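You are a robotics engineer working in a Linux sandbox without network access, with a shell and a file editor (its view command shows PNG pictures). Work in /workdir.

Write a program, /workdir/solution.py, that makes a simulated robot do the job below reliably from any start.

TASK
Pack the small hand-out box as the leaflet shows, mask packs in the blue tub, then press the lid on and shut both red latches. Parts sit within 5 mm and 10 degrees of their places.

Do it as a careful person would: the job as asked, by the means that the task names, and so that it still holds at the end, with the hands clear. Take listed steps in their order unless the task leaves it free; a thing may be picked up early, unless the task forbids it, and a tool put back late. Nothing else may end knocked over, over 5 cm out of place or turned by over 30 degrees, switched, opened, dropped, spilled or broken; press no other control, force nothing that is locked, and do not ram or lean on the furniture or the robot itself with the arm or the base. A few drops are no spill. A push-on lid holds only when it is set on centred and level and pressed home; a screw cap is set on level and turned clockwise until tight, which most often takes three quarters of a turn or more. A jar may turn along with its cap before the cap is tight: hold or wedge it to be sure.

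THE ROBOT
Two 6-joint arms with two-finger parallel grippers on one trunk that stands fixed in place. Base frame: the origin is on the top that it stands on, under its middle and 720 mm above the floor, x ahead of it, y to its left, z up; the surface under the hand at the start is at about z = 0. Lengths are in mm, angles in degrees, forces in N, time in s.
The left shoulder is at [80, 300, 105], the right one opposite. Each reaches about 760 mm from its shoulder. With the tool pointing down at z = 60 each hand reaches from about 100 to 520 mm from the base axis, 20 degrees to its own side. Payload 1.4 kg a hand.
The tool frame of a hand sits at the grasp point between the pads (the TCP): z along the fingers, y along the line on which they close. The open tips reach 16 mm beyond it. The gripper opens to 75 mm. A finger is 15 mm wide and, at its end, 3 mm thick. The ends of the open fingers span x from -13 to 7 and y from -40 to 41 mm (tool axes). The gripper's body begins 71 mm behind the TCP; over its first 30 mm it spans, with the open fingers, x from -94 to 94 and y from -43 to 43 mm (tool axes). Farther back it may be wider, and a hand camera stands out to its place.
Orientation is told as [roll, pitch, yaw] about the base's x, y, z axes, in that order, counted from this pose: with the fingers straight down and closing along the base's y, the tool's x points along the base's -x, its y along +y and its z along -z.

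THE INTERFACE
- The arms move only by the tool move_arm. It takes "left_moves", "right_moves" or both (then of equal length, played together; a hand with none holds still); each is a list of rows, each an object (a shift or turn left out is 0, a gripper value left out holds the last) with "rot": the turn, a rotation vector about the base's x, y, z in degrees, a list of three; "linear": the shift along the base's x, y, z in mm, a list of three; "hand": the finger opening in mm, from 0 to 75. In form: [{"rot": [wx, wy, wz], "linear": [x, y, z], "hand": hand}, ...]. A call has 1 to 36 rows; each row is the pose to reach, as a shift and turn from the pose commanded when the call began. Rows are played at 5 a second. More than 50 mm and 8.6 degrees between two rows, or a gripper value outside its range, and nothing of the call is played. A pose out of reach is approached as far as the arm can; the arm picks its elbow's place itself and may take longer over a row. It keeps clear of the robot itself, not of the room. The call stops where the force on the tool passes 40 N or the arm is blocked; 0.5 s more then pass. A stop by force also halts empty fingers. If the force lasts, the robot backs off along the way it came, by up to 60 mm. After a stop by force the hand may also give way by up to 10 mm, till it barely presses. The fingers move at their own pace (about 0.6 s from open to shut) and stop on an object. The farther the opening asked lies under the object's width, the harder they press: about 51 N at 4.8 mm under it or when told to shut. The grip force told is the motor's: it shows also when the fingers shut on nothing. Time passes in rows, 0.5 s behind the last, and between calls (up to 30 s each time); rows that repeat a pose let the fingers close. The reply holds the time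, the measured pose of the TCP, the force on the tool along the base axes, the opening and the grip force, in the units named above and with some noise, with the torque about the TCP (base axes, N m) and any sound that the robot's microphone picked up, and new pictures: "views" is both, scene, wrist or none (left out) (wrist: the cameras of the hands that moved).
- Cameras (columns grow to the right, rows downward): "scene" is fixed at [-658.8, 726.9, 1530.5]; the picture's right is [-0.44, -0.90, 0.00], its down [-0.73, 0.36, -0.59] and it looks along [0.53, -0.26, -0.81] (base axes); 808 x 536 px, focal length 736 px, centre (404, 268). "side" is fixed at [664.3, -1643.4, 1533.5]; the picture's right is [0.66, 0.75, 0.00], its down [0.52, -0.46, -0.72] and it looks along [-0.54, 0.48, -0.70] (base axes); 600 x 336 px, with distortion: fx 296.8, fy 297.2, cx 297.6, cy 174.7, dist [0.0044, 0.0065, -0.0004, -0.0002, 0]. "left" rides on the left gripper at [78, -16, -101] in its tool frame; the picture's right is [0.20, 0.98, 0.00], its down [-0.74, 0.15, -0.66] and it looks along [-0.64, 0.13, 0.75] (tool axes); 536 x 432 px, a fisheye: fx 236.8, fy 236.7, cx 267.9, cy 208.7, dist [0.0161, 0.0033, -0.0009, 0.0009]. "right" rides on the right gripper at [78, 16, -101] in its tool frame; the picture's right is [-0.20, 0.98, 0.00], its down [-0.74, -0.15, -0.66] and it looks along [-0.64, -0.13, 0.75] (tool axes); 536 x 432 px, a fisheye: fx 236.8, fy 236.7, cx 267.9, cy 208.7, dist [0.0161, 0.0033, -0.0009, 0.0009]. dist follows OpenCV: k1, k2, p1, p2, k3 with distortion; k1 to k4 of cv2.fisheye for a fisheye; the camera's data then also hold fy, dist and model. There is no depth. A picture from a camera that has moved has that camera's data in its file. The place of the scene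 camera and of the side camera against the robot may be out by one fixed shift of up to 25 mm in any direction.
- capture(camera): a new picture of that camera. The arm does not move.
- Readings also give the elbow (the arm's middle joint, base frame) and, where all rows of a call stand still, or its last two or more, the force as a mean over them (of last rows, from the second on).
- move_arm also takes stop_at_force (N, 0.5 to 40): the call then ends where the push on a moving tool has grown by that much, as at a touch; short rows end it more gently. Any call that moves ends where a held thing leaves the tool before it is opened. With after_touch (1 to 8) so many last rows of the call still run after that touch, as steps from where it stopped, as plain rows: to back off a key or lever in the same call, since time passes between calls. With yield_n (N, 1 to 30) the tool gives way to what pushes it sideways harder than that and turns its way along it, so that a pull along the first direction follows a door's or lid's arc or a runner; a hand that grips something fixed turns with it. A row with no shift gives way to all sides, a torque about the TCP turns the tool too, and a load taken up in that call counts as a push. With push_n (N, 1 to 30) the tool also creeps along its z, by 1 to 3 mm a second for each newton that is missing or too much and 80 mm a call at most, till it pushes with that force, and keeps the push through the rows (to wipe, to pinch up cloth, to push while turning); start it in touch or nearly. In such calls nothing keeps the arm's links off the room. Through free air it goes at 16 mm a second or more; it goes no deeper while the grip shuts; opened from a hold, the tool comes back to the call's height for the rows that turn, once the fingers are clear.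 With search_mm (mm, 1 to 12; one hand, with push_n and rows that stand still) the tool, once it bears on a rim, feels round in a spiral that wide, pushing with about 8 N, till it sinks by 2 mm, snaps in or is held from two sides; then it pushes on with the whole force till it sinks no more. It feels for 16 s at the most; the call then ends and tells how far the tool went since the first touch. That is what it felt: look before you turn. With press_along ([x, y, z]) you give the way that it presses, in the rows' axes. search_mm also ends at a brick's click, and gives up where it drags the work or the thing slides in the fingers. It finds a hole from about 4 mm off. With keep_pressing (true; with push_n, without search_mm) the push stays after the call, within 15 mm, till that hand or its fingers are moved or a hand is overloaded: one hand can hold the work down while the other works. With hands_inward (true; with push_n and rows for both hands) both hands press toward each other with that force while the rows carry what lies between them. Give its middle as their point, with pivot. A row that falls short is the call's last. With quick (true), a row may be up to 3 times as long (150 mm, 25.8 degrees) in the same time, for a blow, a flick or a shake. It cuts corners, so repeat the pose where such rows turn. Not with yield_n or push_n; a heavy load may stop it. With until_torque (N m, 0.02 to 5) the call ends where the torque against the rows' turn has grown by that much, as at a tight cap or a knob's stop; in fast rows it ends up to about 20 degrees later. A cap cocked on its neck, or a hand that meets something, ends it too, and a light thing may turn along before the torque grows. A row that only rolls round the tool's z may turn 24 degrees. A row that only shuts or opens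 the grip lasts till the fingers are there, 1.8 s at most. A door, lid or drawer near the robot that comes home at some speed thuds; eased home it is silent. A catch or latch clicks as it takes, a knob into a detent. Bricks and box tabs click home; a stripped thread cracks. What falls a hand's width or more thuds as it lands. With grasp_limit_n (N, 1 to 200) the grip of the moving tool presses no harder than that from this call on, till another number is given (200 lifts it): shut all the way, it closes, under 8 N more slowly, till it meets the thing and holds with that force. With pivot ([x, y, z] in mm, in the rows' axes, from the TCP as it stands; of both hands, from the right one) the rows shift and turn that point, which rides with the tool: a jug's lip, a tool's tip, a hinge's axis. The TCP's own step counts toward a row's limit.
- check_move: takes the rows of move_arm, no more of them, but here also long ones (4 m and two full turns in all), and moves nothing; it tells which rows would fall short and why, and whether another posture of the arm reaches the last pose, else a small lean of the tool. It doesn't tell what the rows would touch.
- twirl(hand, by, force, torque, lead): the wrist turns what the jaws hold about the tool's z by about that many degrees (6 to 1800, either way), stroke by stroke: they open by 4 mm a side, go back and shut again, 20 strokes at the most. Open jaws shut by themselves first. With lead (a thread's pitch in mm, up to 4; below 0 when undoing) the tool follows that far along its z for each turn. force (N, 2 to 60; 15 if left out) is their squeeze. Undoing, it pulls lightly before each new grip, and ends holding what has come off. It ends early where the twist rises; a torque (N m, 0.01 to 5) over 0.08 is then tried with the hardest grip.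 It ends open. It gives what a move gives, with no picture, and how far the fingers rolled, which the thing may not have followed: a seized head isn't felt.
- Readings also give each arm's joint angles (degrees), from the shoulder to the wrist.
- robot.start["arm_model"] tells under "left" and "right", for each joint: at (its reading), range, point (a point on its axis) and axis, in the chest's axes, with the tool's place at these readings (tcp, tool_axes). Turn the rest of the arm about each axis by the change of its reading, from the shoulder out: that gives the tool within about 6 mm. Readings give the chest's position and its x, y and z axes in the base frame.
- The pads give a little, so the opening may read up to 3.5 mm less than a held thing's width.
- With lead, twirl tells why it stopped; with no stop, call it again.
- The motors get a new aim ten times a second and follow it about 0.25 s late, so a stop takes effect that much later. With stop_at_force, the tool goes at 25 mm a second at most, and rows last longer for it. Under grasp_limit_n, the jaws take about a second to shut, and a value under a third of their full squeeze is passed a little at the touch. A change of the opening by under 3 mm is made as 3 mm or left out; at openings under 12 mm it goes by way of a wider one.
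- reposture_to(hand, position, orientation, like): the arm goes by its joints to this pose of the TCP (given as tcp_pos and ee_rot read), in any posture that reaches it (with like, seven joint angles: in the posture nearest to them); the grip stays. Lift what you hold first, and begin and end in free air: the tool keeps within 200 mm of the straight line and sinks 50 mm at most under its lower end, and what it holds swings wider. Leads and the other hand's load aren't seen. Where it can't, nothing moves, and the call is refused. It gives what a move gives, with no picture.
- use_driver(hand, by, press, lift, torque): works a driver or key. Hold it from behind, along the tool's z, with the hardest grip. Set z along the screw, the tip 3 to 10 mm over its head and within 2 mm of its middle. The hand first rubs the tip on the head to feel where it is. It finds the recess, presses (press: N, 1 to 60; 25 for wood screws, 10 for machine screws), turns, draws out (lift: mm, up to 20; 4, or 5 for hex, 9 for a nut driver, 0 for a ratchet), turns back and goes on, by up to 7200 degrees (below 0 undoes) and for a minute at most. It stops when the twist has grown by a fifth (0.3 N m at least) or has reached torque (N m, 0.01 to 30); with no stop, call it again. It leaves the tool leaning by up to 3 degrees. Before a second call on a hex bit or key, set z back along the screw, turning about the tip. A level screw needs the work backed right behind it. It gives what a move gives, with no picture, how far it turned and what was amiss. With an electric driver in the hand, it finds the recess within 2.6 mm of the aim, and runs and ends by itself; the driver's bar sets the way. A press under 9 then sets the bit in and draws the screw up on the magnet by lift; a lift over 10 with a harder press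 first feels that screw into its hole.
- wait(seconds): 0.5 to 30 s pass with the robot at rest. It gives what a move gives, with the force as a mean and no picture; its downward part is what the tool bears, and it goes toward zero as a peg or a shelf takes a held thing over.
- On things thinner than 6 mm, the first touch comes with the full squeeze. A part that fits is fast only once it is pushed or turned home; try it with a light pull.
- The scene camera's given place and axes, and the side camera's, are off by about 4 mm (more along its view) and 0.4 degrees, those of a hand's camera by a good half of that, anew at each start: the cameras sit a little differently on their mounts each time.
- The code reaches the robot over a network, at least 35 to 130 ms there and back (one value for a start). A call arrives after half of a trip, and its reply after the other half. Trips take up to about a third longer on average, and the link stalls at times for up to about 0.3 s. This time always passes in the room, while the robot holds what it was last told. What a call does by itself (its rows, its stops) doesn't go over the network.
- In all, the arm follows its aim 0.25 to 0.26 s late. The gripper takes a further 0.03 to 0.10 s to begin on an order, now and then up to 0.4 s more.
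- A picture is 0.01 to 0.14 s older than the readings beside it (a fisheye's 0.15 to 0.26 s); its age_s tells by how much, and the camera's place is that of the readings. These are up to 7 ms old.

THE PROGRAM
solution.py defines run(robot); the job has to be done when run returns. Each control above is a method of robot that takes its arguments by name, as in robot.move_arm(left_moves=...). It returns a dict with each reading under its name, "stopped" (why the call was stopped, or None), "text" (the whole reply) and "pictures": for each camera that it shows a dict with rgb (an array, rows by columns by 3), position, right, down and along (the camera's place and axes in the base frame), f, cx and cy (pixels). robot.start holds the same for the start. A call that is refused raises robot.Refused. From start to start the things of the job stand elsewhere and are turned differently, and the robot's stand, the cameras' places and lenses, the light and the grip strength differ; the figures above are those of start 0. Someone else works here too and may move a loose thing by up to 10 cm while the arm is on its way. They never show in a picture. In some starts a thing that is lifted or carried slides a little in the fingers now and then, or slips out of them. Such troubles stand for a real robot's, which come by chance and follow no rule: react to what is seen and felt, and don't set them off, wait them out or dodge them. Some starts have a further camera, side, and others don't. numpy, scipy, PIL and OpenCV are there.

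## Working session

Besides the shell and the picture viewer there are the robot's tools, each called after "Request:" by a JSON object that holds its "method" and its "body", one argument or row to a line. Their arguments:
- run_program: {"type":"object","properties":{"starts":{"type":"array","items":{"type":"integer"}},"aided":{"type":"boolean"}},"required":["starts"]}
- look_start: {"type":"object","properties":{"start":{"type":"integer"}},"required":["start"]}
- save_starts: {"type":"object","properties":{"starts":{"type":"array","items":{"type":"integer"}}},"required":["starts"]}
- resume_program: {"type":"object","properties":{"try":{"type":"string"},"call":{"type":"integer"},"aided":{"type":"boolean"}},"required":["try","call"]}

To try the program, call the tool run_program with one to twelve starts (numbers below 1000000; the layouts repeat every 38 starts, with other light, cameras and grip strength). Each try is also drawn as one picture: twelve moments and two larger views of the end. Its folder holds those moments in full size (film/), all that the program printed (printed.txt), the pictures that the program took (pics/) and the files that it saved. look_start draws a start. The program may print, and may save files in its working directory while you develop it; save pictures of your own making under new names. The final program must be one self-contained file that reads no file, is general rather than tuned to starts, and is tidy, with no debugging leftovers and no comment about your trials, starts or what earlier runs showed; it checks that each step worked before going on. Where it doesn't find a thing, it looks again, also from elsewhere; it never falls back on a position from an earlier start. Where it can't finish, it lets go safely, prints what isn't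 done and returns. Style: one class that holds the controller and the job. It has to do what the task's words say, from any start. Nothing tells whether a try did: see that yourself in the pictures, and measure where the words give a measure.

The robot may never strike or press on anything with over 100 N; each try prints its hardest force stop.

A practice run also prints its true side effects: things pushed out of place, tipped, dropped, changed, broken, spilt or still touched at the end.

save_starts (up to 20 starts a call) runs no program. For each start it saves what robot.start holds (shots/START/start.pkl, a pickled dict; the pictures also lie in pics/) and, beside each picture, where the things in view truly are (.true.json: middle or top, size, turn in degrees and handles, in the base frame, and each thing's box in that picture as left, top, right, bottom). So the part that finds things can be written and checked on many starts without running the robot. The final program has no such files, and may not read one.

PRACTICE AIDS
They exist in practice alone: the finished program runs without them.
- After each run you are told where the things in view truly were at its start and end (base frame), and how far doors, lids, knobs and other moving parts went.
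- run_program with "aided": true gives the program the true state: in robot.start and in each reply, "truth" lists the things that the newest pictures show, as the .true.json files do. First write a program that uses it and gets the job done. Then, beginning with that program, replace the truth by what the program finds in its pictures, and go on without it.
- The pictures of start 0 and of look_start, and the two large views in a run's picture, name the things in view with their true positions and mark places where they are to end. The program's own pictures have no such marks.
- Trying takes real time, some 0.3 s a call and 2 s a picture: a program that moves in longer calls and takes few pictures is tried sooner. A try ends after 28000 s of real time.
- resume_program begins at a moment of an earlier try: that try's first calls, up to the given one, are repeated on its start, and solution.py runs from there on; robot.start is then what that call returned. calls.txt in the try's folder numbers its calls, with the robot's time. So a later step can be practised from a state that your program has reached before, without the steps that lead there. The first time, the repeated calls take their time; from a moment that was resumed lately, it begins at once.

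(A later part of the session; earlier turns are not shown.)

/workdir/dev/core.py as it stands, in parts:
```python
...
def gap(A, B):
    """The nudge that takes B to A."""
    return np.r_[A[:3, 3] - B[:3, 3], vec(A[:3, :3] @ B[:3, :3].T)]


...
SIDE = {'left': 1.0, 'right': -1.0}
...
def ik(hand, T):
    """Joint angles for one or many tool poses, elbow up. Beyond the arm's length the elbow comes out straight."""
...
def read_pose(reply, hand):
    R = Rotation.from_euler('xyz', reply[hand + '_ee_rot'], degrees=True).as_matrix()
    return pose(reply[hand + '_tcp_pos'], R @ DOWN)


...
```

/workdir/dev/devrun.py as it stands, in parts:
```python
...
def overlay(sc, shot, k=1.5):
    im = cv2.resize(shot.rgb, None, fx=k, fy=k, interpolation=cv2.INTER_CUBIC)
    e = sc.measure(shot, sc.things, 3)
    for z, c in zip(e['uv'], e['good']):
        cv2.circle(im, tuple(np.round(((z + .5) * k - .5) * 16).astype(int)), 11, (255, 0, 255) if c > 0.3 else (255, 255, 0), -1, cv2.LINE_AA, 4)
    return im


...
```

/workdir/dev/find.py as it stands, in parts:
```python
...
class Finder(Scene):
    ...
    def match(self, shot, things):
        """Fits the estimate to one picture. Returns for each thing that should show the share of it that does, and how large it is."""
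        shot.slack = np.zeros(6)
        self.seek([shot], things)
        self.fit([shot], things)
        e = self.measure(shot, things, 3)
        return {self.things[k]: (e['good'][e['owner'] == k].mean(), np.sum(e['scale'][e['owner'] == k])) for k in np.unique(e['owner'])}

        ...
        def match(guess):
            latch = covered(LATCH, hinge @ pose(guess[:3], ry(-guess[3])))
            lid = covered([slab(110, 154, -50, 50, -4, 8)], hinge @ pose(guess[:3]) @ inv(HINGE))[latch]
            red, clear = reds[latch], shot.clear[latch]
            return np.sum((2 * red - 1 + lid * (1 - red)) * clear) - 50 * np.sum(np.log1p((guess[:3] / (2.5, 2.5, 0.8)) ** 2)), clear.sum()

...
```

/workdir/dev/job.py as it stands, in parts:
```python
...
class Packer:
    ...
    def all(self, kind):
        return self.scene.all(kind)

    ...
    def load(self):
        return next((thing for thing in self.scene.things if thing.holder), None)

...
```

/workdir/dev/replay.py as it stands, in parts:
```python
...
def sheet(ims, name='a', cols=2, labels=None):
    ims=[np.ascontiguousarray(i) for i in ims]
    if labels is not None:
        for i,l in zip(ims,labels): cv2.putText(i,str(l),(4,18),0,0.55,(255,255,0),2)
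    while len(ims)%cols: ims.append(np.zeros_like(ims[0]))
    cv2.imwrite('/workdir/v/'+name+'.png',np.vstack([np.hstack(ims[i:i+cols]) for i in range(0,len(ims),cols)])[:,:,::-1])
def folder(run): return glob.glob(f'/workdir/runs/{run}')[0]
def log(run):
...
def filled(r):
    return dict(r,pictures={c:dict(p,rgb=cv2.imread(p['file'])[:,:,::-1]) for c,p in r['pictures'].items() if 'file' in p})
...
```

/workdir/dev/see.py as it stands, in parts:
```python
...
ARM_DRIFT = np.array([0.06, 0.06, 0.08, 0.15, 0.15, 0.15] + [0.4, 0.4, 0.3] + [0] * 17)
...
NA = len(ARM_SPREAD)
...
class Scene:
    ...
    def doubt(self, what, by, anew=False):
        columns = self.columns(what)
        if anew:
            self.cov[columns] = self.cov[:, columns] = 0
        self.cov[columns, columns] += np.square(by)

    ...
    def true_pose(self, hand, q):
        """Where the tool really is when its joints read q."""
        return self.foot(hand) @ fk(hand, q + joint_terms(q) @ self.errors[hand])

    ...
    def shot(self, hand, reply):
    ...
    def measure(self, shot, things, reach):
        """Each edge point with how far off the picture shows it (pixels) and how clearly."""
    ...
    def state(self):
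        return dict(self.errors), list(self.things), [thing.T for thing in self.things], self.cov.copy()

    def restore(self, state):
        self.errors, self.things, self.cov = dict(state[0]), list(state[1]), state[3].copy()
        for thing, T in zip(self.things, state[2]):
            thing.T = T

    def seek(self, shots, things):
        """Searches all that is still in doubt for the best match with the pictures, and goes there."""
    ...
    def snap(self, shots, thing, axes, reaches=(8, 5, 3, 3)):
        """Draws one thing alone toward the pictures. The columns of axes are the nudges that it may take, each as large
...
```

```bash
cd /workdir/dev; cat devrun.py; cat ../runs/050_start173/notes.txt | head -60 | cut -c1-200
```

```text
from job import *
import pickle, json, os, traceback, time
np.set_printoptions(precision=1, suppress=True, linewidth=200)


def overlay(sc, shot, k=1.5):
    im = cv2.resize(shot.rgb, None, fx=k, fy=k, interpolation=cv2.INTER_CUBIC)
    e = sc.measure(shot, sc.things, 3)
    for z, c in zip(e['uv'], e['good']):
        cv2.circle(im, tuple(np.round(((z + .5) * k - .5) * 16).astype(int)), 11, (255, 0, 255) if c > 0.3 else (255, 255, 0), -1, cv2.LINE_AA, 4)
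    return im


class Logged:
    def __init__(self, robot, steps):
        self.robot, self.start, self.Refused, self.calls, self.steps = robot, robot.start, robot.Refused, 0, steps
        self.job, self.began, self.minutes = None, time.time(), json.load(open('/workdir/dev/conf.json')).get('minutes', 26)
        self.drops = json.load(open('/workdir/dev/conf.json')).get('drops', {})
        os.makedirs('ck', exist_ok=True)
        os.makedirs('snap', exist_ok=True)
        os.makedirs('look', exist_ok=True)

    def __getattr__(self, name):
        def call(**kw):
            if time.time() - self.began > 60 * self.minutes:
                raise RuntimeError('out of time')
            self.inject(kw)
            r = getattr(self.robot, name)(**kw)
            self.calls += 1
            slim = dict(r, pictures={c: {k: v for k, v in p.items() if k != 'rgb'} for c, p in r['pictures'].items()})
            with open('log.pkl', 'ab') as f:
                pickle.dump((self.calls, name, kw, slim), f)
            if r['pictures'] and self.job:
                pickle.dump(dump(dict(self.job.__dict__, robot=None, reply=None)), open('snap/%03d.pkl' % self.calls, 'wb'))
            sound = [l for l in r['text'].split('\n') if not l.startswith(('left', 'right', 'chest', 'head', 't:', 'stopped'))]
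            if sound:
                self.write(self.calls, 'TEXT', sound)
            return r
        return call

    def inject(self, kw):
        load = self.job and self.job.load()
        moves = load and load.grip and kw.get(load.holder + '_moves')
        if not moves or len(moves) < 14 or 'stop_at_force' in kw or not self.drops.get(load.kind):
            return
        n, share = self.drops[load.kind][0]
        if sum(t.packed for t in self.job.all(load.kind)) < n or not load.grip.by_top:
            return
        self.drops[load.kind].pop(0)
        share = np.random.default_rng().uniform(*share) if isinstance(share, list) else np.random.default_rng().random() if share is None else share
        r = int(share * (len(moves) - 7)) + 3
        del moves[r + 4:]
        moves[r]['hand'], moves[r + 2]['hand'] = min(75, load.grip.thickness + 10.0), 0.0
        self.write(self.calls, 'SETBACK injected', load.kind, r)

    def write(self, *what):
        with open('notes.txt', 'a') as f:
            print(*what, file=f)

    def checkpoint(self, job):
        if self.calls > 20 and job.missing()[:1] == [json.load(open('/workdir/dev/conf.json')).get('stop')]:
            raise RuntimeError('stop')
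        pickle.dump(dump(dict(job.__dict__, robot=None)), open('ck/%03d.pkl' % self.calls, 'wb'))

    def found(self, job, shots):
        t = job.scene.things[-1]
        truth = [(u['centre'], u['yaw'], u['tilt']) for u in job.reply.get('truth') or [] if norm(u['centre'] - t.middle()) < 25]
        self.write(self.calls, 'FOUND', t.kind, t.middle().round(1), t.T[2, :3].round(2).tolist(), round(heading(t.T)), truth)
        cv2.imwrite('look/f%03d.jpg' % self.calls, np.hstack([overlay(job.scene, s) for s in shots[:3]])[:, :, ::-1])

    def looked(self, job, shot):
        truth, sc = job.reply.get('truth') or [], job.scene
        box = [t for t in truth if 'box' in t['name']]
        held = job.held(shot.hand)
        if box and held and held.kind != 'lid' and job.all('box'):
            B = job.all('box')[0].T
            Bt = flat(*box[0]['centre'][:2], heading(B) + wrap(box[0]['yaw'] - heading(B), 180))
            T = inv(B) @ sc.place(held, shot)
            mid = apply(T, (0, 0, {'tub': 22, 'bottle': 33}.get(held.kind, 28)))
            t = min(truth, key=lambda t: norm(apply(inv(Bt), t['centre']) - mid))
            self.write('      ERR', held.kind, (mid - apply(inv(Bt), t['centre'])).round(1), round(wrap(heading(B @ T) - t['yaw'], 180), 1), 'tilt', round(np.degrees(np.arccos(min(1, T[2, 2])))), t['tilt'], 'box', gap(B, Bt)[[0, 1, 5]].round(1), 'eye', unit(apply(inv(B), shot.T[:3, 3]) - mid).round(1))
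        cv2.imwrite('look/%03d.jpg' % self.calls, overlay(job.scene, shot)[:, :, ::-1])


def dump(state):
    import io
    f = io.BytesIO()
    p = pickle.Pickler(f)
    p.persistent_id = lambda o: o.__name__ if isinstance(o, type) and globals().get(o.__name__) is o and o.__module__ == Packer.__module__ or isinstance(o, type) and o in (Thing, Planner, Grip, Carry, Shot) else None
    p.dump(state)
    return f.getvalue()


def load(path):
    import io
    u = pickle.Unpickler(io.BytesIO(pickle.load(open(path, 'rb'))))
    u.persistent_load = lambda name: globals()[name]
    state = u.load()
    for t in state['scene'].things:
        t.tries = getattr(t, 'tries', dict.fromkeys(SIDE, 0))
        t.marks, t.solids, t.clear_solids, t.bounds = MARKS[t.kind], SOLIDS[t.kind], CLEAR_SOLIDS.get(t.kind, []), BOUNDS[t.kind]
    state.setdefault('astray', False)
    state.setdefault('reassured', None)
    state.setdefault('hindrances', 0)
    state['scene'].wall = getattr(state['scene'], 'wall', 900)
    if isinstance(state['last_seen'], dict): state['last_seen'] = next(iter(state['last_seen'].values()), None)
    for t in state['scene'].things:
        if t.grip and not hasattr(t.grip, 'up'): t.grip.up, t.grip.by_top = UP, True
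    if isinstance(state['parked'], set): state['parked'] = dict.fromkeys(state['parked'], False)
    if state.get('home') is None and state['scene'].all('box'): state['home'] = raised(state['scene'].all('box')[0].T, SEAT)
    return state


def begin(robot, cls=None):
    conf = json.load(open('/workdir/dev/conf.json'))
    robot = Logged(robot, conf.get('steps', 60))
    global ORDER
    ORDER = conf.get('order', ORDER)
    SQUEEZE.update(conf.get('squeeze', {}))
    job = (cls or Packer).__new__(cls or Packer)
    if robot.start['t'] > 0.5:
        path = '/workdir/runs/%s/ck/%03d.pkl' % tuple(conf['resume'])
        job.__dict__.update(load(path if os.path.exists(path) else path.replace('/ck/', '/snap/')), robot=robot, reply=robot.start)
        robot.calls = conf['resume'][1]
    else:
        job.__init__(robot)
    robot.job = job
    return job


def run(robot):
    try:
        begin(robot).run()
    except Exception as e:
        print('stop' if str(e) == 'stop' else traceback.format_exc())
19 66 survey 950 ('box', [343.0, 200.0], -90) ('tub', [589.0, 233.0], 53) ('lid', [636.0, 585.0], 60) ('mask', [387.0, 514.0], 147) ('mask', [248.0, 543.0], 172) ('mask', [321.0, 402.0], 174) ('mask',
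19 66 ==== lid left 4.4 lean 10 at [ 0.  0. 31.] [636.1 585.4] -> [ 0.   0.  70.2] 
21 91 look [0. 0. 0. 0. 0. 0.] li0.21/437 LOST
21 91 SETBACK the lid is not where it was 
22 95 look [-0.  -0.   0.2 -0.1  0.  -0. ] ma0.00/31 ma0.13/53 ma0.00/25 ma0.07/33 LOST
23 100 look [-0.1  0.1 -0.2 -0.  -0.1 -0. ] bo0.96/236 
23 100 spot lid [(0.0, 0.37, 773), (0.0, 0.36, 776), (0.0, 0.35, 772), (0.0, 0.2, 0)] none
24 109 look [ 0.1 -0.  -0.   0.   0.  -0. ] bo0.98/253 
24 109 spot lid [(0.0, 0.33, 777), (0.0, 0.31, 786), (0.0, 0.32, 778), (0.0, 0.54, 426)] [634.3 584.5  13.9]
25 120 look [-0.1  0.1 -0.1 -0.  -0.1 -0.1]  
26 126 look [-0.  -0.1 -0.1  0.  -0.  -0. ]  
28 133 look [ 0.  -0.  -0.1  0.   0.   0. ]  
28 133 spot close lid 3 [(0.0, 0.8, 4181), (0.0, 0.77, 4189), (0.0, 0.75, 2279), (0.0, 0.79, 4004), (0.0, 0.81, 3059)]
28 FOUND lid [629.6 581.9  17.5] [0.0, 0.0, 1.0] 60 []
28 133 ==== lid left 4.3 lean 10 at [ 0.  0. 31.] [629.6 581.9] -> [ 0.  -0.  70.2] 
29 TEXT ['stops so far: 1, the hardest at 40 N']
29 146 stop stopped in row 25 (left hand): the force on the tool passed its limit at 40 N (the re [ -7.3  -2.8 -25.1  -1.6   4.9  -0.4] [5.5, 3.2, 1.6]
30 TEXT ['stops so far: 1, the hardest at 40 N']
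31 TEXT ['stops so far: 1, the hardest at 40 N']
31 153 look [0. 0. 0. 0. 0. 0.] li0.25/389 LOST
31 153 SETBACK the lid is not where it was 
32 TEXT ['stops so far: 1, the hardest at 40 N']
32 157 look [-0.   0.   0.2 -0.  -0.  -0. ] ma0.21/46 ma0.00/26 ma0.12/40 
33 TEXT ['stops so far: 1, the hardest at 40 N']
33 163 look [-0.  -0.1 -0.1  0.  -0.   0. ] bo0.96/228 
33 163 spot lid [(0.0, 0.38, 862), (0.0, 0.37, 868), (0.0, 0.37, 851), (0.0, 0.58, 614)] [595.  564.5  38.3]
34 TEXT ['stops so far: 1, the hardest at 40 N']
34 172 look [-0.1  0.1 -0.  -0.  -0.1 -0. ]  
35 TEXT ['stops so far: 1, the hardest at 40 N']
35 177 look [-0.  -0.1 -0.1  0.  -0.  -0. ]  
36 TEXT ['stops so far: 1, the hardest at 40 N']
37 TEXT ['stops so far: 1, the hardest at 40 N']
37 185 look [ 0.1  0.1 -0.1 -0.   0.   0. ]  
37 185 spot close lid 3 [(0.0, 0.92, 3947), (0.0, 0.93, 3937), (0.0, 0.93, 3931), (0.0, 0.93, 3942), (0.0, 0.75, 1407)]
37 FOUND lid [629.4 581.2  17.5] [-0.0, 0.0, 1.0] 60 []
37 185 ==== lid left 4.3 lean 10 at [ 0.  0. 31.] [629.4 581.2] -> [ 0.   0.  70.2] 
38 TEXT ['stops so far: 1, the hardest at 40 N']
38 196 look [-0.   0.1 -0.6 -0.  -0.1 -0. ] li0.79/448 
39 TEXT ['stops so far: 1, the hardest at 40 N']
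39 199 look [ 0.1  0.1 -0.   0.  -0.  -0. ] li0.89/517 
39 199    over [ 6.7  3.4  1.7  0.2 -0.6  0.3]
40 TEXT ['stops so far: 1, the hardest at 40 N']
40 202    line [-0.2  0.5  0.  -0.1  0.   0.3]
41 TEXT ['stops so far: 1, the hardest at 40 N']
41 205    at [-0.8  1.1  0.8 -0.  -0.3  0. ]
42 TEXT ['stops so far: 1, the hardest at 40 N']
42 206 grip 18.9 45.4
42 SETBACK injected lid 29
43 TEXT ['stops so far: 1, the hardest at 40 N']
43 213 SLIPPED lid [449.7 205.8 144.8] set()
43 213 SETBACK a lid slipped out of the fingers 
44 TEXT ['stops so far: 1, the hardest at 40 N']
44 217 look [-0.   0.   0.1 -0.   0.   0. ] bo0.66/248 
45 TEXT ['stops so far: 1, the hardest at 40 N']
46 TEXT ['stops so far: 1, the hardest at 40 N']
46 224 look [ 0.  -0.1  0.   0.   0.   0. ] bo0.75/251 tu0.59/86 
46 224 spot lid [(0.0, 0.9, 3196), (0.0, 0.92, 3204), (0.0, 0.92, 3162), (0.0, 0.92, 2956)] [446.1 213.4  88.3]
47 TEXT ['stops so far: 1, the hardest at 40 N']
47 232 look [-0.1  0.   0.  -0.  -0.  -0. ] bo0.26/88 tu0.33/122 LOST
48 TEXT ['stops so far: 1, the hardest at 40 N']
```

```bash
cd /workdir/dev; cat > t83.py <<'E'
from replay import *
import copy
for run,n in (('050_start173',21),('050_start173',31)):
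    sc,(shot,)=snap(run,n)
    lid=sc.all('lid')[0]
    sc.doubt(lid,(8,8,.1,.1,.1,3)); sc.doubt(shot.hand,ARM_DRIFT)
    before=sc.state(); T0=lid.T
    print(np.degrees(0), shot.q.round(), 'age', )
    for name in ('once','twice','thrice','wide','wide2'):
        sc.restore(before); shot.slack=np.zeros(6)
        if name.startswith('wide'): sc.doubt(lid,(15,15,5,1,1,4))
        for k in range({'twice':1,'thrice':2,'wide2':1}.get(name,0)): sc.seek([shot],sc.things)
        sh=sc.match(shot,sc.things)
        print(n,name,[(t.kind,round(s[0],2),round(s[1])) for t,s in sh.items()],gap(lid.T,T0))
E
python3 t83.py; grep -n "ARM_DRIFT\|ARM_SPREAD\|^SLACK\|^STANDING" see.py
```

```text
0.0 [-27.  58.  32.  44. 103.  30.] age
21 once [('lid', np.float64(0.21), 437)] [-5.8 13.8  0.   0.   0.1 -1.7]
21 twice [('lid', np.float64(0.22), 447)] [ 0.4 23.   0.  -0.   0.1 -1.7]
21 thrice [('lid', np.float64(0.22), 445)] [ 3.4 23.5  0.  -0.1  0.2 -2. ]
21 wide [('lid', np.float64(0.33), 451)] [-1.6 21.   2.9  3.7  1.9 -0.3]
21 wide2 [('lid', np.float64(0.36), 448)] [14.2 46.   3.   4.4  2.5  0.2]
0.0 [-26.  54.  33.  44. 103.  31.] age
31 once [('mask', np.float64(0.0), 3), ('lid', np.float64(0.25), 390)] [-0.1 22.8 -0.1 -0.  -0.   1. ]
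31 twice [('mask', np.float64(0.0), 3), ('lid', np.float64(0.26), 384)] [ 0.7 24.9 -0.1  0.1 -0.1 -0.2]
31 thrice [('mask', np.float64(0.0), 3), ('lid', np.float64(0.28), 386)] [ 4.3 29.7 -0.1  0.2 -0.1 -0.3]
31 wide [('mask', np.float64(0.0), 5), ('lid', np.float64(0.83), 454)] [17.9 20.7 18.1  0.8 -1.4  0. ]
31 wide2 [('mask', np.float64(0.0), 4), ('lid', np.float64(0.85), 452)] [16.3 16.1 17.6  0.6 -1.5 -0.1]
149:ARM_SPREAD = np.array([1, 1, 1.2, 4, 3, 2.5] + [15, 10, 10, 0.7, 0.8] + [2.6, 2.6, 2.6, 0.25, 0.25, 0.25] + [0.1, 0.1, 0.35] + [0.006] * 6)
153:ARM_DRIFT = np.array([0.06, 0.06, 0.08, 0.15, 0.15, 0.15] + [0.4, 0.4, 0.3] + [0] * 17)
155:NA = len(ARM_SPREAD)
156:SLACK = np.array([0.5, 0.5, 0.5, 0.15, 0.15, 0.15])
157:STANDING = np.array([12, 12, 0.3, 0.15, 0.15, 8])
218:        self.cov = np.diag(np.tile(ARM_SPREAD, 2) ** 2)
```

```bash
cd /workdir/dev; cat > t84.py <<'E'
from replay import *
L=log('050_start173')
for n in (20,21,29,30,31,38,39):
    name,kw,r=L[n]
    print(n,name,r['t'],r['left_joint angles'],ik('left',read_pose(r,'left')).round(1),r['left_tcp_pos'],r['left_ee_rot'],r['left_ft_force'],r['stopped'],[ (k,p.get('age_s')) for k,p in r['pictures'].items()],len(kw.get('left_moves',[])))
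    print('    ',[l for l in r['text'].split('\n') if not l.startswith(('left', 'right', 'chest', 'head', 't:'))])
    if n in (21,31,38):
        print(np.array([m['linear']+m['rot'] for m in kw['left_moves'][-10:]]))
ims=[]
for n in (21,31,38,39):
    sc,(shot,)=snap('050_start173',n)
    ims.append(overlay(sc,shot,1.2))
sheet(ims,'a',2,(21,31,38,39))
E
python3 t84.py
```

```text
20 move_arm 85.5 [-49.0, -32.4, 0.0, 103.4, 82.7, 90.4, 2.1] [-48.9 -32.4 103.3  82.7  90.4   2.1] [163.9, 418.8, 229.7] [-0.6, -26.3, 51.3] [-0.1, -0.9, 0.1] None [] 0
     []
21 move_arm 90.7 [-26.5, 57.5, 0.0, 32.0, 43.6, 102.7, 30.2] [-26.5  57.5  32.1  43.5 102.6  30.2] [623.4, 598.0, 115.8] [-19.6, -44.9, 70.4] [1.0, 1.8, -1.9] None [('left', 0.224)] 23
     []
[[ 430.8  173.9  -88.     8.5  -22.4    7.9]
 [ 454.4  177.9 -101.     8.6  -23.6    8.3]
 [ 455.1  176.  -110.2    7.8  -22.     8.4]
 [ 449.3  173.1 -115.1    7.1  -20.3    8.5]
 [ 454.3  175.6 -111.1    7.7  -21.7    8.5]
 [ 459.1  178.  -106.9    8.3  -23.2    8.4]
 [ 461.5  179.2 -104.8    8.6  -24.     8.4]
 [ 461.5  179.2 -104.8    8.6  -24.     8.4]
 [ 461.5  179.2 -104.8    8.6  -24.     8.4]
 [ 461.5  179.2 -104.8    8.6  -24.     8.4]]
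29 move_arm 146.1 [-26.2, 59.1, 0.0, 28.3, 49.8, 103.6, 30.1] [-26.2  59.2  28.2  49.9 103.6  30.1] [612.2, 591.5, 108.4] [-15.0, -42.3, 67.5] [5.5, 3.2, 1.6] stopped in row 25 (left hand): the force on the tool passed its limit at 40 N (the readings are from after the stop); the commanded pose is now the measured one [('left', 0.23)] 25
     ['stops so far: 1, the hardest at 40 N', 'stopped in row 25 (left hand): the force on the tool passed its limit at 40 N (the readings are from after the stop); the commanded pose is now the measured one']
30 move_arm 147.8 [-26.2, 53.8, 0.0, 33.7, 45.9, 103.5, 30.2] [-26.2  53.8  33.6  45.9 103.6  30.2] [612.3, 591.5, 138.8] [-18.8, -45.2, 70.2] [7.4, 4.6, 0.5] None [] 4
     ['stops so far: 1, the hardest at 40 N']
31 move_arm 153.2 [-26.3, 54.4, 0.0, 33.5, 43.5, 102.9, 31.2] [-26.3  54.4  33.5  43.6 102.8  31.2] [620.8, 594.2, 139.5] [-22.1, -45.8, 72.8] [-8.6, -4.0, -1.6] None [('left', 0.198)] 24
     ['stops so far: 1, the hardest at 40 N']
[[-27.4 -19.5   0.5  -3.4   1.5  -0.8]
 [ -0.7  -2.3  -4.   -0.9  -0.7   0.1]
 [  0.8  -0.4 -10.6  -1.1   0.6   0.3]
 [ -5.   -3.2 -15.5  -1.9   2.3   0.3]
 [ -0.1  -0.8 -11.5  -1.2   0.9   0.3]
 [  4.8   1.6  -7.4  -0.5  -0.6   0.3]
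 [  7.2   2.8  -5.3  -0.2  -1.3   0.3]
 [  7.2   2.8  -5.3  -0.2  -1.3   0.3]
 [  7.2   2.8  -5.3  -0.2  -1.3   0.3]
 [  7.2   2.8  -5.3  -0.2  -1.3   0.3]]
38 move_arm 196.2 [-26.4, 56.5, 0.0, 30.7, 46.6, 102.8, 30.1] [-26.4  56.6  30.4  46.7 102.8  30.2] [617.2, 593.8, 128.2] [-18.8, -44.5, 69.8] [1.8, 0.4, -0.8] None [('left', 0.198)] 25
     ['stops so far: 1, the hardest at 40 N']
[[147.5   2.2 -80.3 -44.9 -52.1  97. ]
 [162.2   4.3 -80.2 -48.4 -55.  101. ]
 [162.2   2.6 -84.7 -48.4 -54.  103.3]
 [156.1  -0.5 -89.8 -47.2 -52.2 104.3]
 [161.    2.  -85.8 -48.2 -53.7 103.5]
 [165.9   4.4 -81.7 -49.1 -55.2 102.7]
 [168.3   5.6 -79.6 -49.6 -55.9 102.3]
 [168.3   5.6 -79.6 -49.6 -55.9 102.3]
 [168.3   5.6 -79.6 -49.6 -55.9 102.3]
 [168.3   5.6 -79.6 -49.6 -55.9 102.3]]
39 move_arm 199.2 [-26.5, 53.7, 0.0, 44.2, 33.4, 103.2, 31.0] [-26.4  53.6  44.2  33.3 103.2  31. ] [626.1, 599.4, 100.5] [-22.0, -46.3, 73.0] [-1.0, -0.7, -1.4] None [('left', 0.213)] 10
     ['stops so far: 1, the hardest at 40 N']
```

View /workdir/v/a.png

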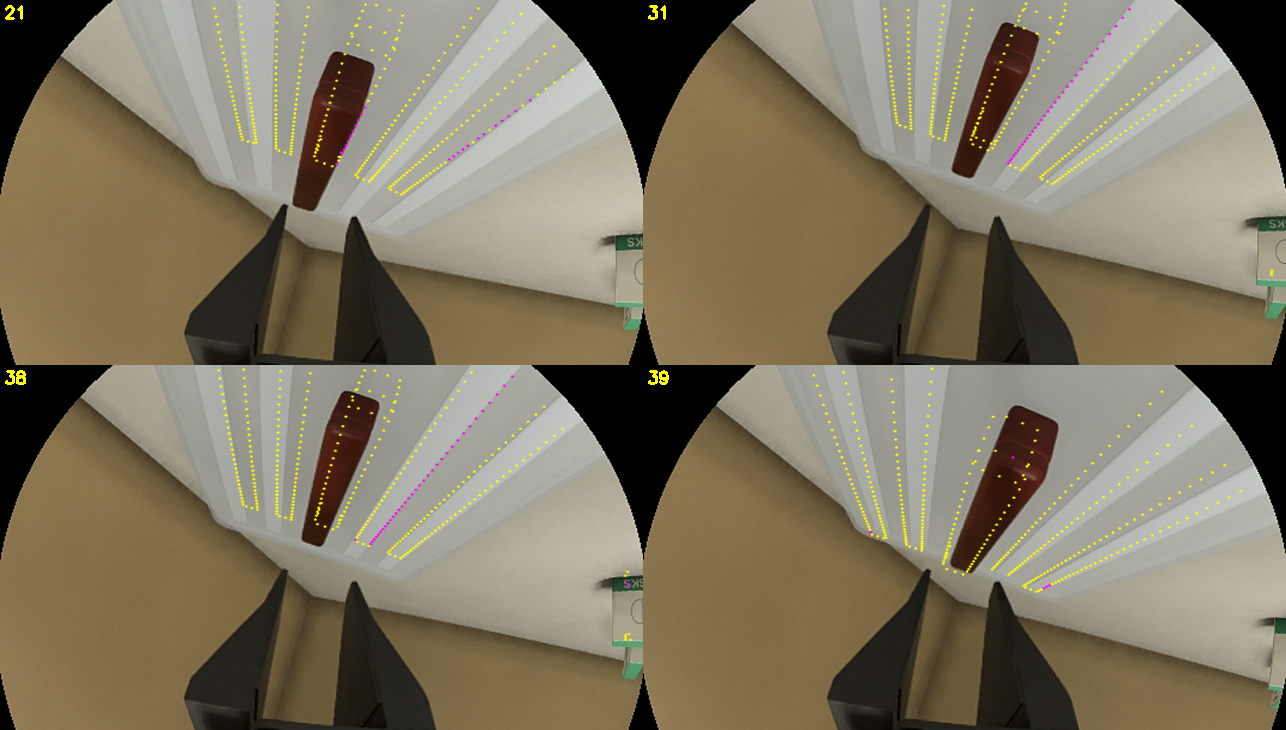

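```bash
cd /workdir/runs; grep -c "SETBACK the lid is not where" 0[34]*/notes.txt 2>/dev/null | grep -v ":0"; echo; grep -H "==== lid" 0[34]*_start{21,59,97,135,173}/notes.txt 2>/dev/null | cut -c1-150; sed -n 143,178p ../dev/see.py
```

```text
038_start135/notes.txt:251 730 ==== lid left 4.5 lean 10 at [ 0.  0. 31.] [630.3 587.4] -> [ 0.   0.  70.2] 
        return np.maximum(found, 0) + 0.35 * norm(change) * sample(self.hues[colour], at(offsets - 2.2))


# ---------------------------------------------------------------- what is where

# An arm's errors: joint zeros, shift and tilt of its foot, the camera's mount, sag, joint gains.
ARM_SPREAD = np.array([1, 1, 1.2, 4, 3, 2.5] + [15, 10, 10, 0.7, 0.8] + [2.6, 2.6, 2.6, 0.25, 0.25, 0.25] + [0.1, 0.1, 0.35] + [0.006] * 6)
ARM_MEAN = np.array([0, 0.4, -0.6, 0, 0, 0] + [0, 0, -2, 0, -0.7] + [0, 0, 0, -0.1, -0.2, 0] + [-0.03, 0.03, 0.3]
                    + [-0.004, -0.001, 0.006, -0.002, 0.005, -0.001])
# What changes in them from one posture to the next.
ARM_DRIFT = np.array([0.06, 0.06, 0.08, 0.15, 0.15, 0.15] + [0.4, 0.4, 0.3] + [0] * 17)
MOUNT = slice(11, 17)
NA = len(ARM_SPREAD)
SLACK = np.array([0.5, 0.5, 0.5, 0.15, 0.15, 0.15])
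STANDING = np.array([12, 12, 0.3, 0.15, 0.15, 8])
EDGE_NOISE = 1.3
LARGE = ('tub', 'lid')


def joint_terms(q):
    """How each of the zeros, sags and gains bears on each joint."""
    lean, fore, pitch = np.radians([q[1], q[1] + q[2] - 90, q[1] + q[2] + q[3] - 180])
    wrist = -1.7 * np.sin(pitch)
    elbow = 4.9 * np.cos(fore - 0.24) + wrist
    sag = np.zeros((6, 3))
    sag[1, 0], sag[2, 1], sag[3, 2] = 8.5 * np.sin(lean) + elbow - 8.5, elbow - 5, wrist
    return np.hstack([np.eye(6), np.zeros((6, 11)), sag, np.diag(q - (0, 25, 73, 80, 90, 0))])


def pivoted(T, about):
    """The nudges of T for shifts and for turns about a point, as columns."""
    A = np.eye(6)
    A[:3, 3:] = np.radians(np.cross(np.eye(3), T[:3, 3] - about)).T
    return A
```

```bash
cd /workdir/runs; for f in 04[0-8]*/notes.txt; do grep -A3 "==== lid" $f | grep -E "==== lid|look" | head -2 | tr '\n' ' ' | sed "s|^|${f%/notes.txt} |" | awk '{print}' | cut -c1-210; done | grep "====" | sed 's/ at \[ 0.  0. 31.\]//; s/-> \[[^]]*\]//' | head -70
```

```text
040_start145 244 743 ==== lid left 4.0 lean 10 [585.8 504.5]   246 754 look [ 0.   0.   0.1 -0.1  0.1  0. ] li0.96/405  
040_start146 253 778 ==== lid left 6.1 lean 24 [527.  677.1]  drag 254 790 look [-0.   0.  -0.1  0.  -0.  -0. ] li0.95/409  
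040_start147 267 786 ==== lid left 8.9 lean 34 [656.4 616.7]  drag 268 795 look [ 0.  -0.  -0.3 -0.1 -0.  -0. ] li0.84/423  
040_start148 403 1252 ==== lid left 3.7 lean -10 [579.7 355.9]   404 1258 look [ 0.   0.   0.1 -0.1  0.1  0. ] li0.94/350  
040_start150 251 765 ==== lid left 3.0 lean 0 [611.4 383.5]   253 775 look [ 0.   0.   0.1 -0.   0.1  0. ] li0.84/419  
040_start151 241 721 ==== lid left 3.1 lean 0 [621.8 411.9]   243 730 look [ 0.   0.   0.1 -0.1  0.1  0. ] li0.91/422  
040_start152 329 1002 ==== lid left 3.8 lean 0 [604.6 598.7]   330 1009 look [ 0.   0.   0.1 -0.   0.1  0. ] li0.90/408  
040_start153 253 767 ==== lid left 2.7 lean 0 [591.6 477. ]   255 777 look [ 0.   0.   0.  -0.   0.1  0. ] li0.87/427  
040_start154 250 752 ==== lid left 2.8 lean 0 [596.9 420.7]   252 760 look [-0.  0. -0. -0. -0.  0.] li0.96/420  
041_start190 261 782 ==== lid left 3.9 lean 0 [604.2 601.8]   263 793 look [ 0.  0. -0.  0.  0.  0.] li0.89/375  
041_start228 276 835 ==== lid left 4.0 lean 0 [603.4 600.2]   277 840 look [ 0.  0. -0.  0.  0.  0.] li0.93/390  
041_start266 315 963 ==== lid left 4.0 lean 0 [603.2 606.3]   316 969 look [ 0.   0.  -0.1  0.   0.   0. ] li0.85/376  
042_start156 240 806 ==== lid left 2.3 lean 0 [584.  326.2]   241 812 look [ 0.   0.   0.1 -0.1  0.1  0. ] li0.92/410  
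042_start161 249 837 ==== lid left 2.7 lean 0 [586.6 352.6]   251 847 look [ 0.   0.   0.2 -0.1  0.1 -0. ] li0.92/416  
042_start165 254 836 ==== lid left 3.3 lean 0 [607.6 493.6]   256 847 look [ 0.   0.   0.  -0.   0.1  0. ] li0.90/426  
047_start308 242 728 ==== lid left 2.2 lean 0 [580.7 328.2]   244 738 look [ 0.   0.   0.1 -0.   0.   0. ] li0.94/385  
047_start313 250 745 ==== lid left 2.6 lean 0 [585.7 357.4]   252 755 look [ 0.   0.   0.1 -0.1  0.1 -0. ] li0.86/411  
047_start318 293 865 ==== lid left 6.4 lean -10 [596.  639.6]   294 870 look [ 0. -0. -0.  0.  0.  0.] li0.88/399  
047_start323 240 726 ==== lid left 2.7 lean -10 [544.7 486.2]   242 737 look [ 0. -0.  0. -0. -0.  0.] li0.90/380  
047_start338 300 964 ==== lid left 3.5 lean 10 [576.  358.3]   302 974 look [ 0.  0.  0. -0.  0.  0.] li0.94/396  
047_start346 242 743 ==== lid left 2.2 lean 0 [583.  326.9]   244 753 look [ 0.   0.   0.  -0.1  0.1  0. ] li0.89/407  
047_start367 323 1022 ==== lid left 2.8 lean 0 [522.5 395.1]   325 1032 look [ 0.   0.   0.1 -0.1  0.1  0. ] li0.89/409  
047_start374 249 779 ==== lid left 6.5 lean 24 [518.9 685.2]  drag 251 791 look [-0.  0.  0. -0.  0.  0.] li0.93/410  
048_start167 264 788 ==== lid left 3.2 lean 0 [578.2 570.9]   265 794 look [ 0.   0.   0.  -0.1  0.   0. ] li0.90/429  
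048_start168 241 742 ==== lid left 5.6 lean 24 [617.4 440.3]  drag 243 753 look [ 0.   0.   0.1 -0.1  0.1  0. ] li0.96/370  
048_start169 249 758 ==== lid left 3.0 lean 0 [614.1 400.8]   251 766 look [ 0.  0. -0. -0.  0.  0.] li0.89/429  
048_start170 237 717 ==== lid left 2.9 lean 0 [607.8 298.8]   239 728 look [ 0.   0.   0.1 -0.1  0.1  0. ] li0.93/420  
048_start171 260 801 ==== lid left 2.7 lean -10 [545.9 487.6]   262 812 look [ 0.  -0.  -0.1 -0.   0.   0. ] li0.91/386  
048_start172 232 704 ==== lid left 4.4 lean -10 [578.8 557. ]   234 715 look [ 0.  -0.   0.1 -0.   0.1  0. ] li0.87/314  
048_start174 235 708 ==== lid left 3.6 lean 10 [596.4 364.1]   237 716 look [ 0.   0.   0.1 -0.   0.1  0. ] li0.88/320  
048_start175 297 908 ==== lid left 6.7 lean 24 [601.9 590. ]  drag 299 920 look [-0.  0.  0. -0.  0.  0.] li0.95/416  
048_start176 272 828 ==== lid left 5.6 lean 24 [597.3 458.2]  drag 274 840 look [ 0.   0.   0.1 -0.1  0.1  0. ] li0.92/378  
```

```bash
cd /workdir/dev; cat > t83.py <<'E'
from replay import *
for run,n in (('050_start173',21),('050_start173',31),('050_start173',38)):
    sc,(shot,)=snap(run,n)
    lid=sc.all('lid')[0]
    sc.doubt(lid,(8,8,.1,.1,.1,3)); sc.doubt(shot.hand,ARM_DRIFT)
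    before=sc.state(); T0=lid.T; e0=sc.errors['left']; t0=sc.true_pose('left',shot.q)
    for k,reps in ((0,0),(8,0),(8,1),(15,0),(15,1)):
        sc.restore(before); shot.slack=np.zeros(6)
        sc.doubt(shot.hand,k*ARM_DRIFT)
        for _ in range(reps): sc.seek([shot],sc.things)
        sh=sc.match(shot,sc.things)
        print(n,k,reps,[(t.kind,round(float(s[0]),2),round(s[1])) for t,s in sh.items()],gap(lid.T,T0),gap(sc.true_pose('left',shot.q),t0))
print(e0, np.sqrt(np.diag(before[3]))[:NA].round(2).tolist())
E
python3 t83.py; cat ../runs/050_start173/printed.txt | head -20; ls ../runs/050_start173
```

```text
21 0 0 [('lid', 0.21, 437)] [-5.8 13.8  0.   0.   0.1 -1.7] [ 0.8 -0.5 -1.9 -0.2 -0.  -0. ]
21 8 0 [('lid', 0.82, 501), ('mask', 1.0, 13), ('mask', 0.71, 2)] [-5.8  9.   0.1  0.   0.2  0.5] [-13.1   0.7 -32.1  -2.    3.3   0.8]
21 8 1 [('lid', 0.91, 501)] [ 9.4 -4.3 -0.1 -0.  -0.1 -1.2] [  3.8  -6.6 -32.1  -1.9   2.4  -1. ]
21 15 0 [('lid', 0.89, 504)] [ 3.6 -6.3  0.  -0.   0.  -1.7] [ -0.7  -6.6 -32.2  -1.9   2.5  -1.5]
21 15 1 [('lid', 0.9, 504)] [ 3.7 -5.   0.  -0.   0.  -1.7] [ -1.4  -6.7 -32.1  -1.9   2.5  -1.5]
31 0 0 [('mask', 0.0, 3), ('lid', 0.25, 390)] [-0.1 22.8 -0.1 -0.  -0.   1. ] [ 0.4 -0.7  8.5  0.7 -0.8  0.1]
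31 8 0 [('mask', 0.05, 10), ('lid', 0.92, 445)] [ 3.2 -3.9  0.  -0.   0.  -0.3] [ -2.9  -5.7 -20.3  -1.    1.8  -0.1]
31 8 1 [('mask', 0.97, 13), ('mask', 0.91, 11), ('lid', 0.93, 448)] [-6.5  9.4  0.1  0.   0.1  0.4] [-13.7   4.3 -20.2  -0.8   2.1   0.6]
31 15 0 [('lid', 0.9, 444)] [ 1.8 -2.2  0.   0.   0.  -1.1] [ -0.7   1.9 -20.2  -0.8   1.8  -1. ]
31 15 1 [('mask', 0.05, 7), ('lid', 0.94, 445)] [ 7.2 -2.4 -0.  -0.   0.  -1.2] [ -0.8  -7.1 -20.3  -0.9   1.8  -1. ]
38 0 0 [('mask', 0.21, 9), ('lid', 0.79, 448)] [ 7.1  3.4  0.1 -0.1 -0.1 -0.1] [ -0.4  -0.5 -10.8  -0.6   1.3  -0.2]
38 8 0 [('mask', 0.15, 4), ('lid', 0.9, 448)] [ 4.9 -2.6  0.  -0.   0.  -0.3] [  2.    2.8 -12.8  -0.2   0.4  -0.1]
38 8 1 [('mask', 0.0, 3), ('lid', 0.93, 453)] [ 8.8  7.   0.   0.   0.  -0.8] [  0.7   3.7 -12.8  -0.2   0.4  -0.6]
38 15 0 [('mask', 0.07, 17), ('mask', 0.64, 11), ('lid', 0.93, 453)] [-0.5  4.3  0.  -0.   0.   1.1] [ -8.5   0.5 -12.8  -0.3   0.4   1.3]
38 15 1 [('mask', 0.98, 16), ('mask', 0.9, 11), ('lid', 0.93, 452)] [-7.5 10.9  0.   0.   0.1  0.6] [-15.2   7.1 -12.7  -0.2   0.6   0.8]
[ 0.2  1.1 -0.3  6.6  1.8  0.7 25.7 -5.5 -5.   0.5 -0.8  3.4  1.1 -4.2 -0.1 -0.2 -0.2  0.   0.   0.5  0.   0.   0.   0.  -0.  -0. ] [0.26, 0.21, 0.4, 0.36, 0.21, 0.3, 1.81, 2.37, 1.34, 0.06, 0.1, 0.26, 0.45, 0.58, 0.04, 0.05, 0.22, 0.04, 0.09, 0.14, 0.0, 0.01, 0.0, 0.0, 0.01, 0.0]
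Setback: the lid is not where it was
Setback: the lid is not where it was
Setback: a lid slipped out of the fingers
stop
calls.txt
ck
film
film.png
log.pkl
look
notes.txt
pics
printed.txt
snap
solution.py
```

```bash
cd /workdir/dev; cat > t85.py <<'E'
from replay import *
run=sys.argv[1]
L=log(run)
at=min(int(os.path.basename(f)[:-4]) for f in glob.glob(folder(run)+'/ck/*.pkl') if int(os.path.basename(f)[:-4])>10)
sc=load(folder(run)+'/ck/%03d.pkl'%at)['scene']
print(sc.errors)
ims=[];lab=[]
for n in range(1,at+1):
    r=filled(L[n][2])
    for h in r['pictures']:
        if h in SIDE:
            shot=sc.shot(h,r)
            e=sc.measure(shot,sc.things,3)
            print(n,h,shot.q.round(),' '.join('%s%.2f/%d'%(sc.things[k].kind[:2],e['good'][e['owner']==k].mean(),np.sum(e['scale'][e['owner']==k])) for k in np.unique(e['owner'])))
            ims.append(overlay(sc,shot,1.2)); lab.append(n)
sheet(ims[:6],'a',2,lab)
E
python3 t85.py 050_start173; head -30 ../runs/048_start173/notes.txt | cut -c1-220
```

```text
{'left': array([ 0.2,  0.7, -0.7,  6.9,  2. ,  0.6, 28.2, -5.1, -4.9,  0.7, -0.6,  2.7,  1.3, -2.9, -0.1, -0.3, -0.2, -0. ,  0. ,  0.5, -0. , -0. ,  0. , -0. , -0. ,  0. ]), 'right': array([  0.2,   0. ,  -0.5,  -2.7,   0.8,  -1.7, -10.1,   1.7,  -1.5,  -0.2,  -0.5,  -3.7,  -0.8,   3.9,   0.3,  -0.3,   0.1,  -0. ,   0. ,   0. ,  -0. ,  -0. ,   0. ,  -0. ,   0. ,  -0. ])}
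2 left [-75. -10.  81.  82.  86.  90.] bo0.53/24 ma0.98/7 ma0.94/28 ma0.97/25 ma1.00/15 ma0.68/51
3 left [-36.  -9.  81.  83.  86.  91.] bo0.92/120 li0.92/191 ma0.76/58 ma0.65/26 ma0.98/21 ma0.76/49 ma0.98/16
4 left [ 5. -3. 72. 83. 85. 91.] bo0.94/241 tu0.88/90 ma0.91/23 ma0.84/20
5 left [45. -3. 73. 82. 85. 91.] bo0.87/167 tu1.00/19 ma0.52/1 wi0.98/57 wi0.86/56 wi1.00/21 bo0.88/23 bo0.75/21 bo0.86/24 bo0.89/25 bo0.84/26
6 left [50.  6. 88. 84. 90.  0.] bo0.89/265 tu0.95/63 ma1.00/1 ma0.65/5 wi0.97/15 wi0.98/51 wi1.00/25 wi0.94/64
7 left [ 55.  -4.  74.  83.  94. -91.] bo0.95/209 wi0.97/53 wi0.97/44 wi0.69/28 wi0.83/40 bo0.85/19 bo0.83/22 bo0.82/24 bo0.82/22 bo0.80/21
8 left [ 20.  -4.  74.  82.  95. -93.] bo0.98/227 tu0.98/95 ma1.00/22 wi0.80/7
9 left [  0. -13.  84.  84.  91.   0.] bo0.93/271 tu0.96/65 li0.88/159 ma0.96/56 ma0.97/65 ma0.89/36 ma0.78/33 ma0.88/45 wi0.98/37 wi0.91/3 bo0.95/16 bo0.83/22
10 left [-44. -19. 112.  84.  90.  31.] bo0.92/89 tu0.91/1 li0.89/169 ma0.97/63 ma0.93/18 ma0.89/52 ma0.81/5
12 right [-16. -10.  81.  83.  85.  89.] wi0.82/8 wi0.75/35 wi0.89/7 wi1.00/34 bo0.93/17 bo0.87/19 bo0.71/19
13 right [ 5. -3. 73. 83. 85. 91.] wi0.90/63 wi0.90/66 wi0.84/34 wi0.66/3 wi0.73/30 bo0.80/22 bo1.00/19 bo1.00/17 bo0.90/16
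14 right [44. -3. 73. 82. 85. 91.] bo0.89/187 tu0.99/54 wi0.93/46 wi0.90/60 wi0.91/24 wi0.91/61 bo0.72/19 bo0.76/20 bo0.79/23
15 right [50.  6. 88. 84. 89.  0.] bo0.92/88 ma0.26/0 wi0.97/68 wi0.81/55 wi0.89/83 wi0.86/32 wi0.62/25 bo0.88/31 bo0.88/31 bo0.96/29 bo0.87/38
16 right [ 55.  -4.  75.  82.  94. -91.] bo0.92/148 tu0.99/70 wi1.00/21 wi0.68/28 wi0.75/31 bo0.83/23 bo0.94/16 bo0.98/18
17 right [ 20.  -3.  73.  82.  95. -92.] bo0.59/19 wi0.67/29 wi0.99/25 wi0.73/29 wi0.64/22 wi0.67/31 bo0.96/17 bo0.69/17 bo0.74/23 bo1.00/17 bo0.82/17
18 right [  1. -13.  84.  84.  91.   0.] bo0.82/24 wi0.96/57 wi1.00/24 wi0.69/31 bo0.82/26 bo0.87/27 bo0.82/27 bo0.80/31 bo0.83/32
19 right [-19. -19. 112.  84.  90.  31.] wi1.00/59 wi1.00/30 wi0.79/17 bo0.91/31 bo0.91/40 bo0.88/44
19 66 survey 950 ('box', [341.0, 200.0], -90) ('tub', [587.0, 234.0], 54) ('lid', [633.0, 586.0], 60) ('mask', [384.0, 515.0], 147) ('mask', [245.0, 543.0], 173) ('mask', [318.0, 403.0], 174) ('mask', [360.0, 655.0], 37)
19 66 ==== tub left 5.7 lean 0 at [ 54. -72.  37.] [586.9 233.8] -> [-79.  -0.   4.] 
21 92 look [-0.4 -0.1 -0.2 -0.  -0.2 -0. ] bo0.63/154 tu0.94/106 
22 96 look [-0.1 -0.1 -0.2 -0.  -0.1  0. ] bo0.80/235 
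22 96    over [-11.3   2.6  -4.6   0.3   2.8  -0.3]
23 99    line [-8.6  0.8  3.   0.3  2.  -0.4]
24 101    line [-3.7  0.4  2.3  0.   0.9  0.1]
25 103    line [-0.3 -0.5 -2.7 -0.1  0.1  0.2]
26 105    at [ 0.9 -0.4  0.1 -0.1  0.   0.2]
27 107 grip 2.5 24.7
27 107    slant 0 0
28 TEXT ['heard: thud']
28 111 stop stopped in row 19 (left hand): the held thing left the tool; the commanded pose is no [ 0.3  0.8  2.2  0.2  0.1 -0.2] [1.4, -0.8, 1.6]
29 113 SLIPPED tub [269.8 225.9 137. ] {'heard', 'thud'}
29 113 SETBACK a tub slipped out of the fingers 
30 116 look [-0.1  0.1 -0.  -0.  -0.1 -0. ] bo0.93/236 
32 126 look [ 0.1 -0.   0.1 -0.   0.   0. ] bo0.91/146 
32 126 spot tub [(0.73, 0.09, 37478), (0.73, 0.15, 32366), (0.72, 0.35, 14792), (0.72, 0.37, 14291)] none
34 138 look [ 0.1 -0.1 -0.1  0.1  0.   0. ] li0.88/168 
34 138 spot tub [(0.74, 0.45, 24564), (0.74, 0.44, 24001), (0.74, 0.51, 24053), (0.73, 0.15, 146315)] [341.8 287.7  43.6]
35 146 look [ 0.  -0.1 -0.   0.   0.   0. ] bo0.83/253 li0.78/156 
36 151 look [-0.3 -0.   0.  -0.  -0.1  0. ] bo0.94/165 li0.90/217 
38 159 look [-0.1  0.2  0.1 -0.1 -0.1  0. ] bo0.79/179 
38 159 spot close tub 3 [(0.67, 0.12, 19388547), (0.64, 0.13, 4633896), (0.64, 0.11, 2629867), (0.62, 0.08, 532270)]
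39 167 look [-0.  -0.1 -0.   0.  -0.  -0. ] bo0.92/247 
39 167 spot tub [(0.67, 0.29, 28389), (0.67, 0.56, 28229), (0.66, 0.35, 29254), (0.64, 0.43, 29225)] [343.  281.1  41.1]
40 176 look [ 0.1  0.1 -0.  -0.   0.  -0. ] bo0.80/330 
41 180 look [-0.  -0.1  0.   0.  -0.   0. ] bo0.96/237 
42 186 look [-0.2  0.2 -0.1 -0.1 -0.1 -0. ] bo0.80/242 
42 186 spot close tub 3 [(0.67, 0.08, 1435654), (0.67, 0.18, 52074), (0.66, 0.21, 3382763), (0.62, 0.14, 1265440)]
```

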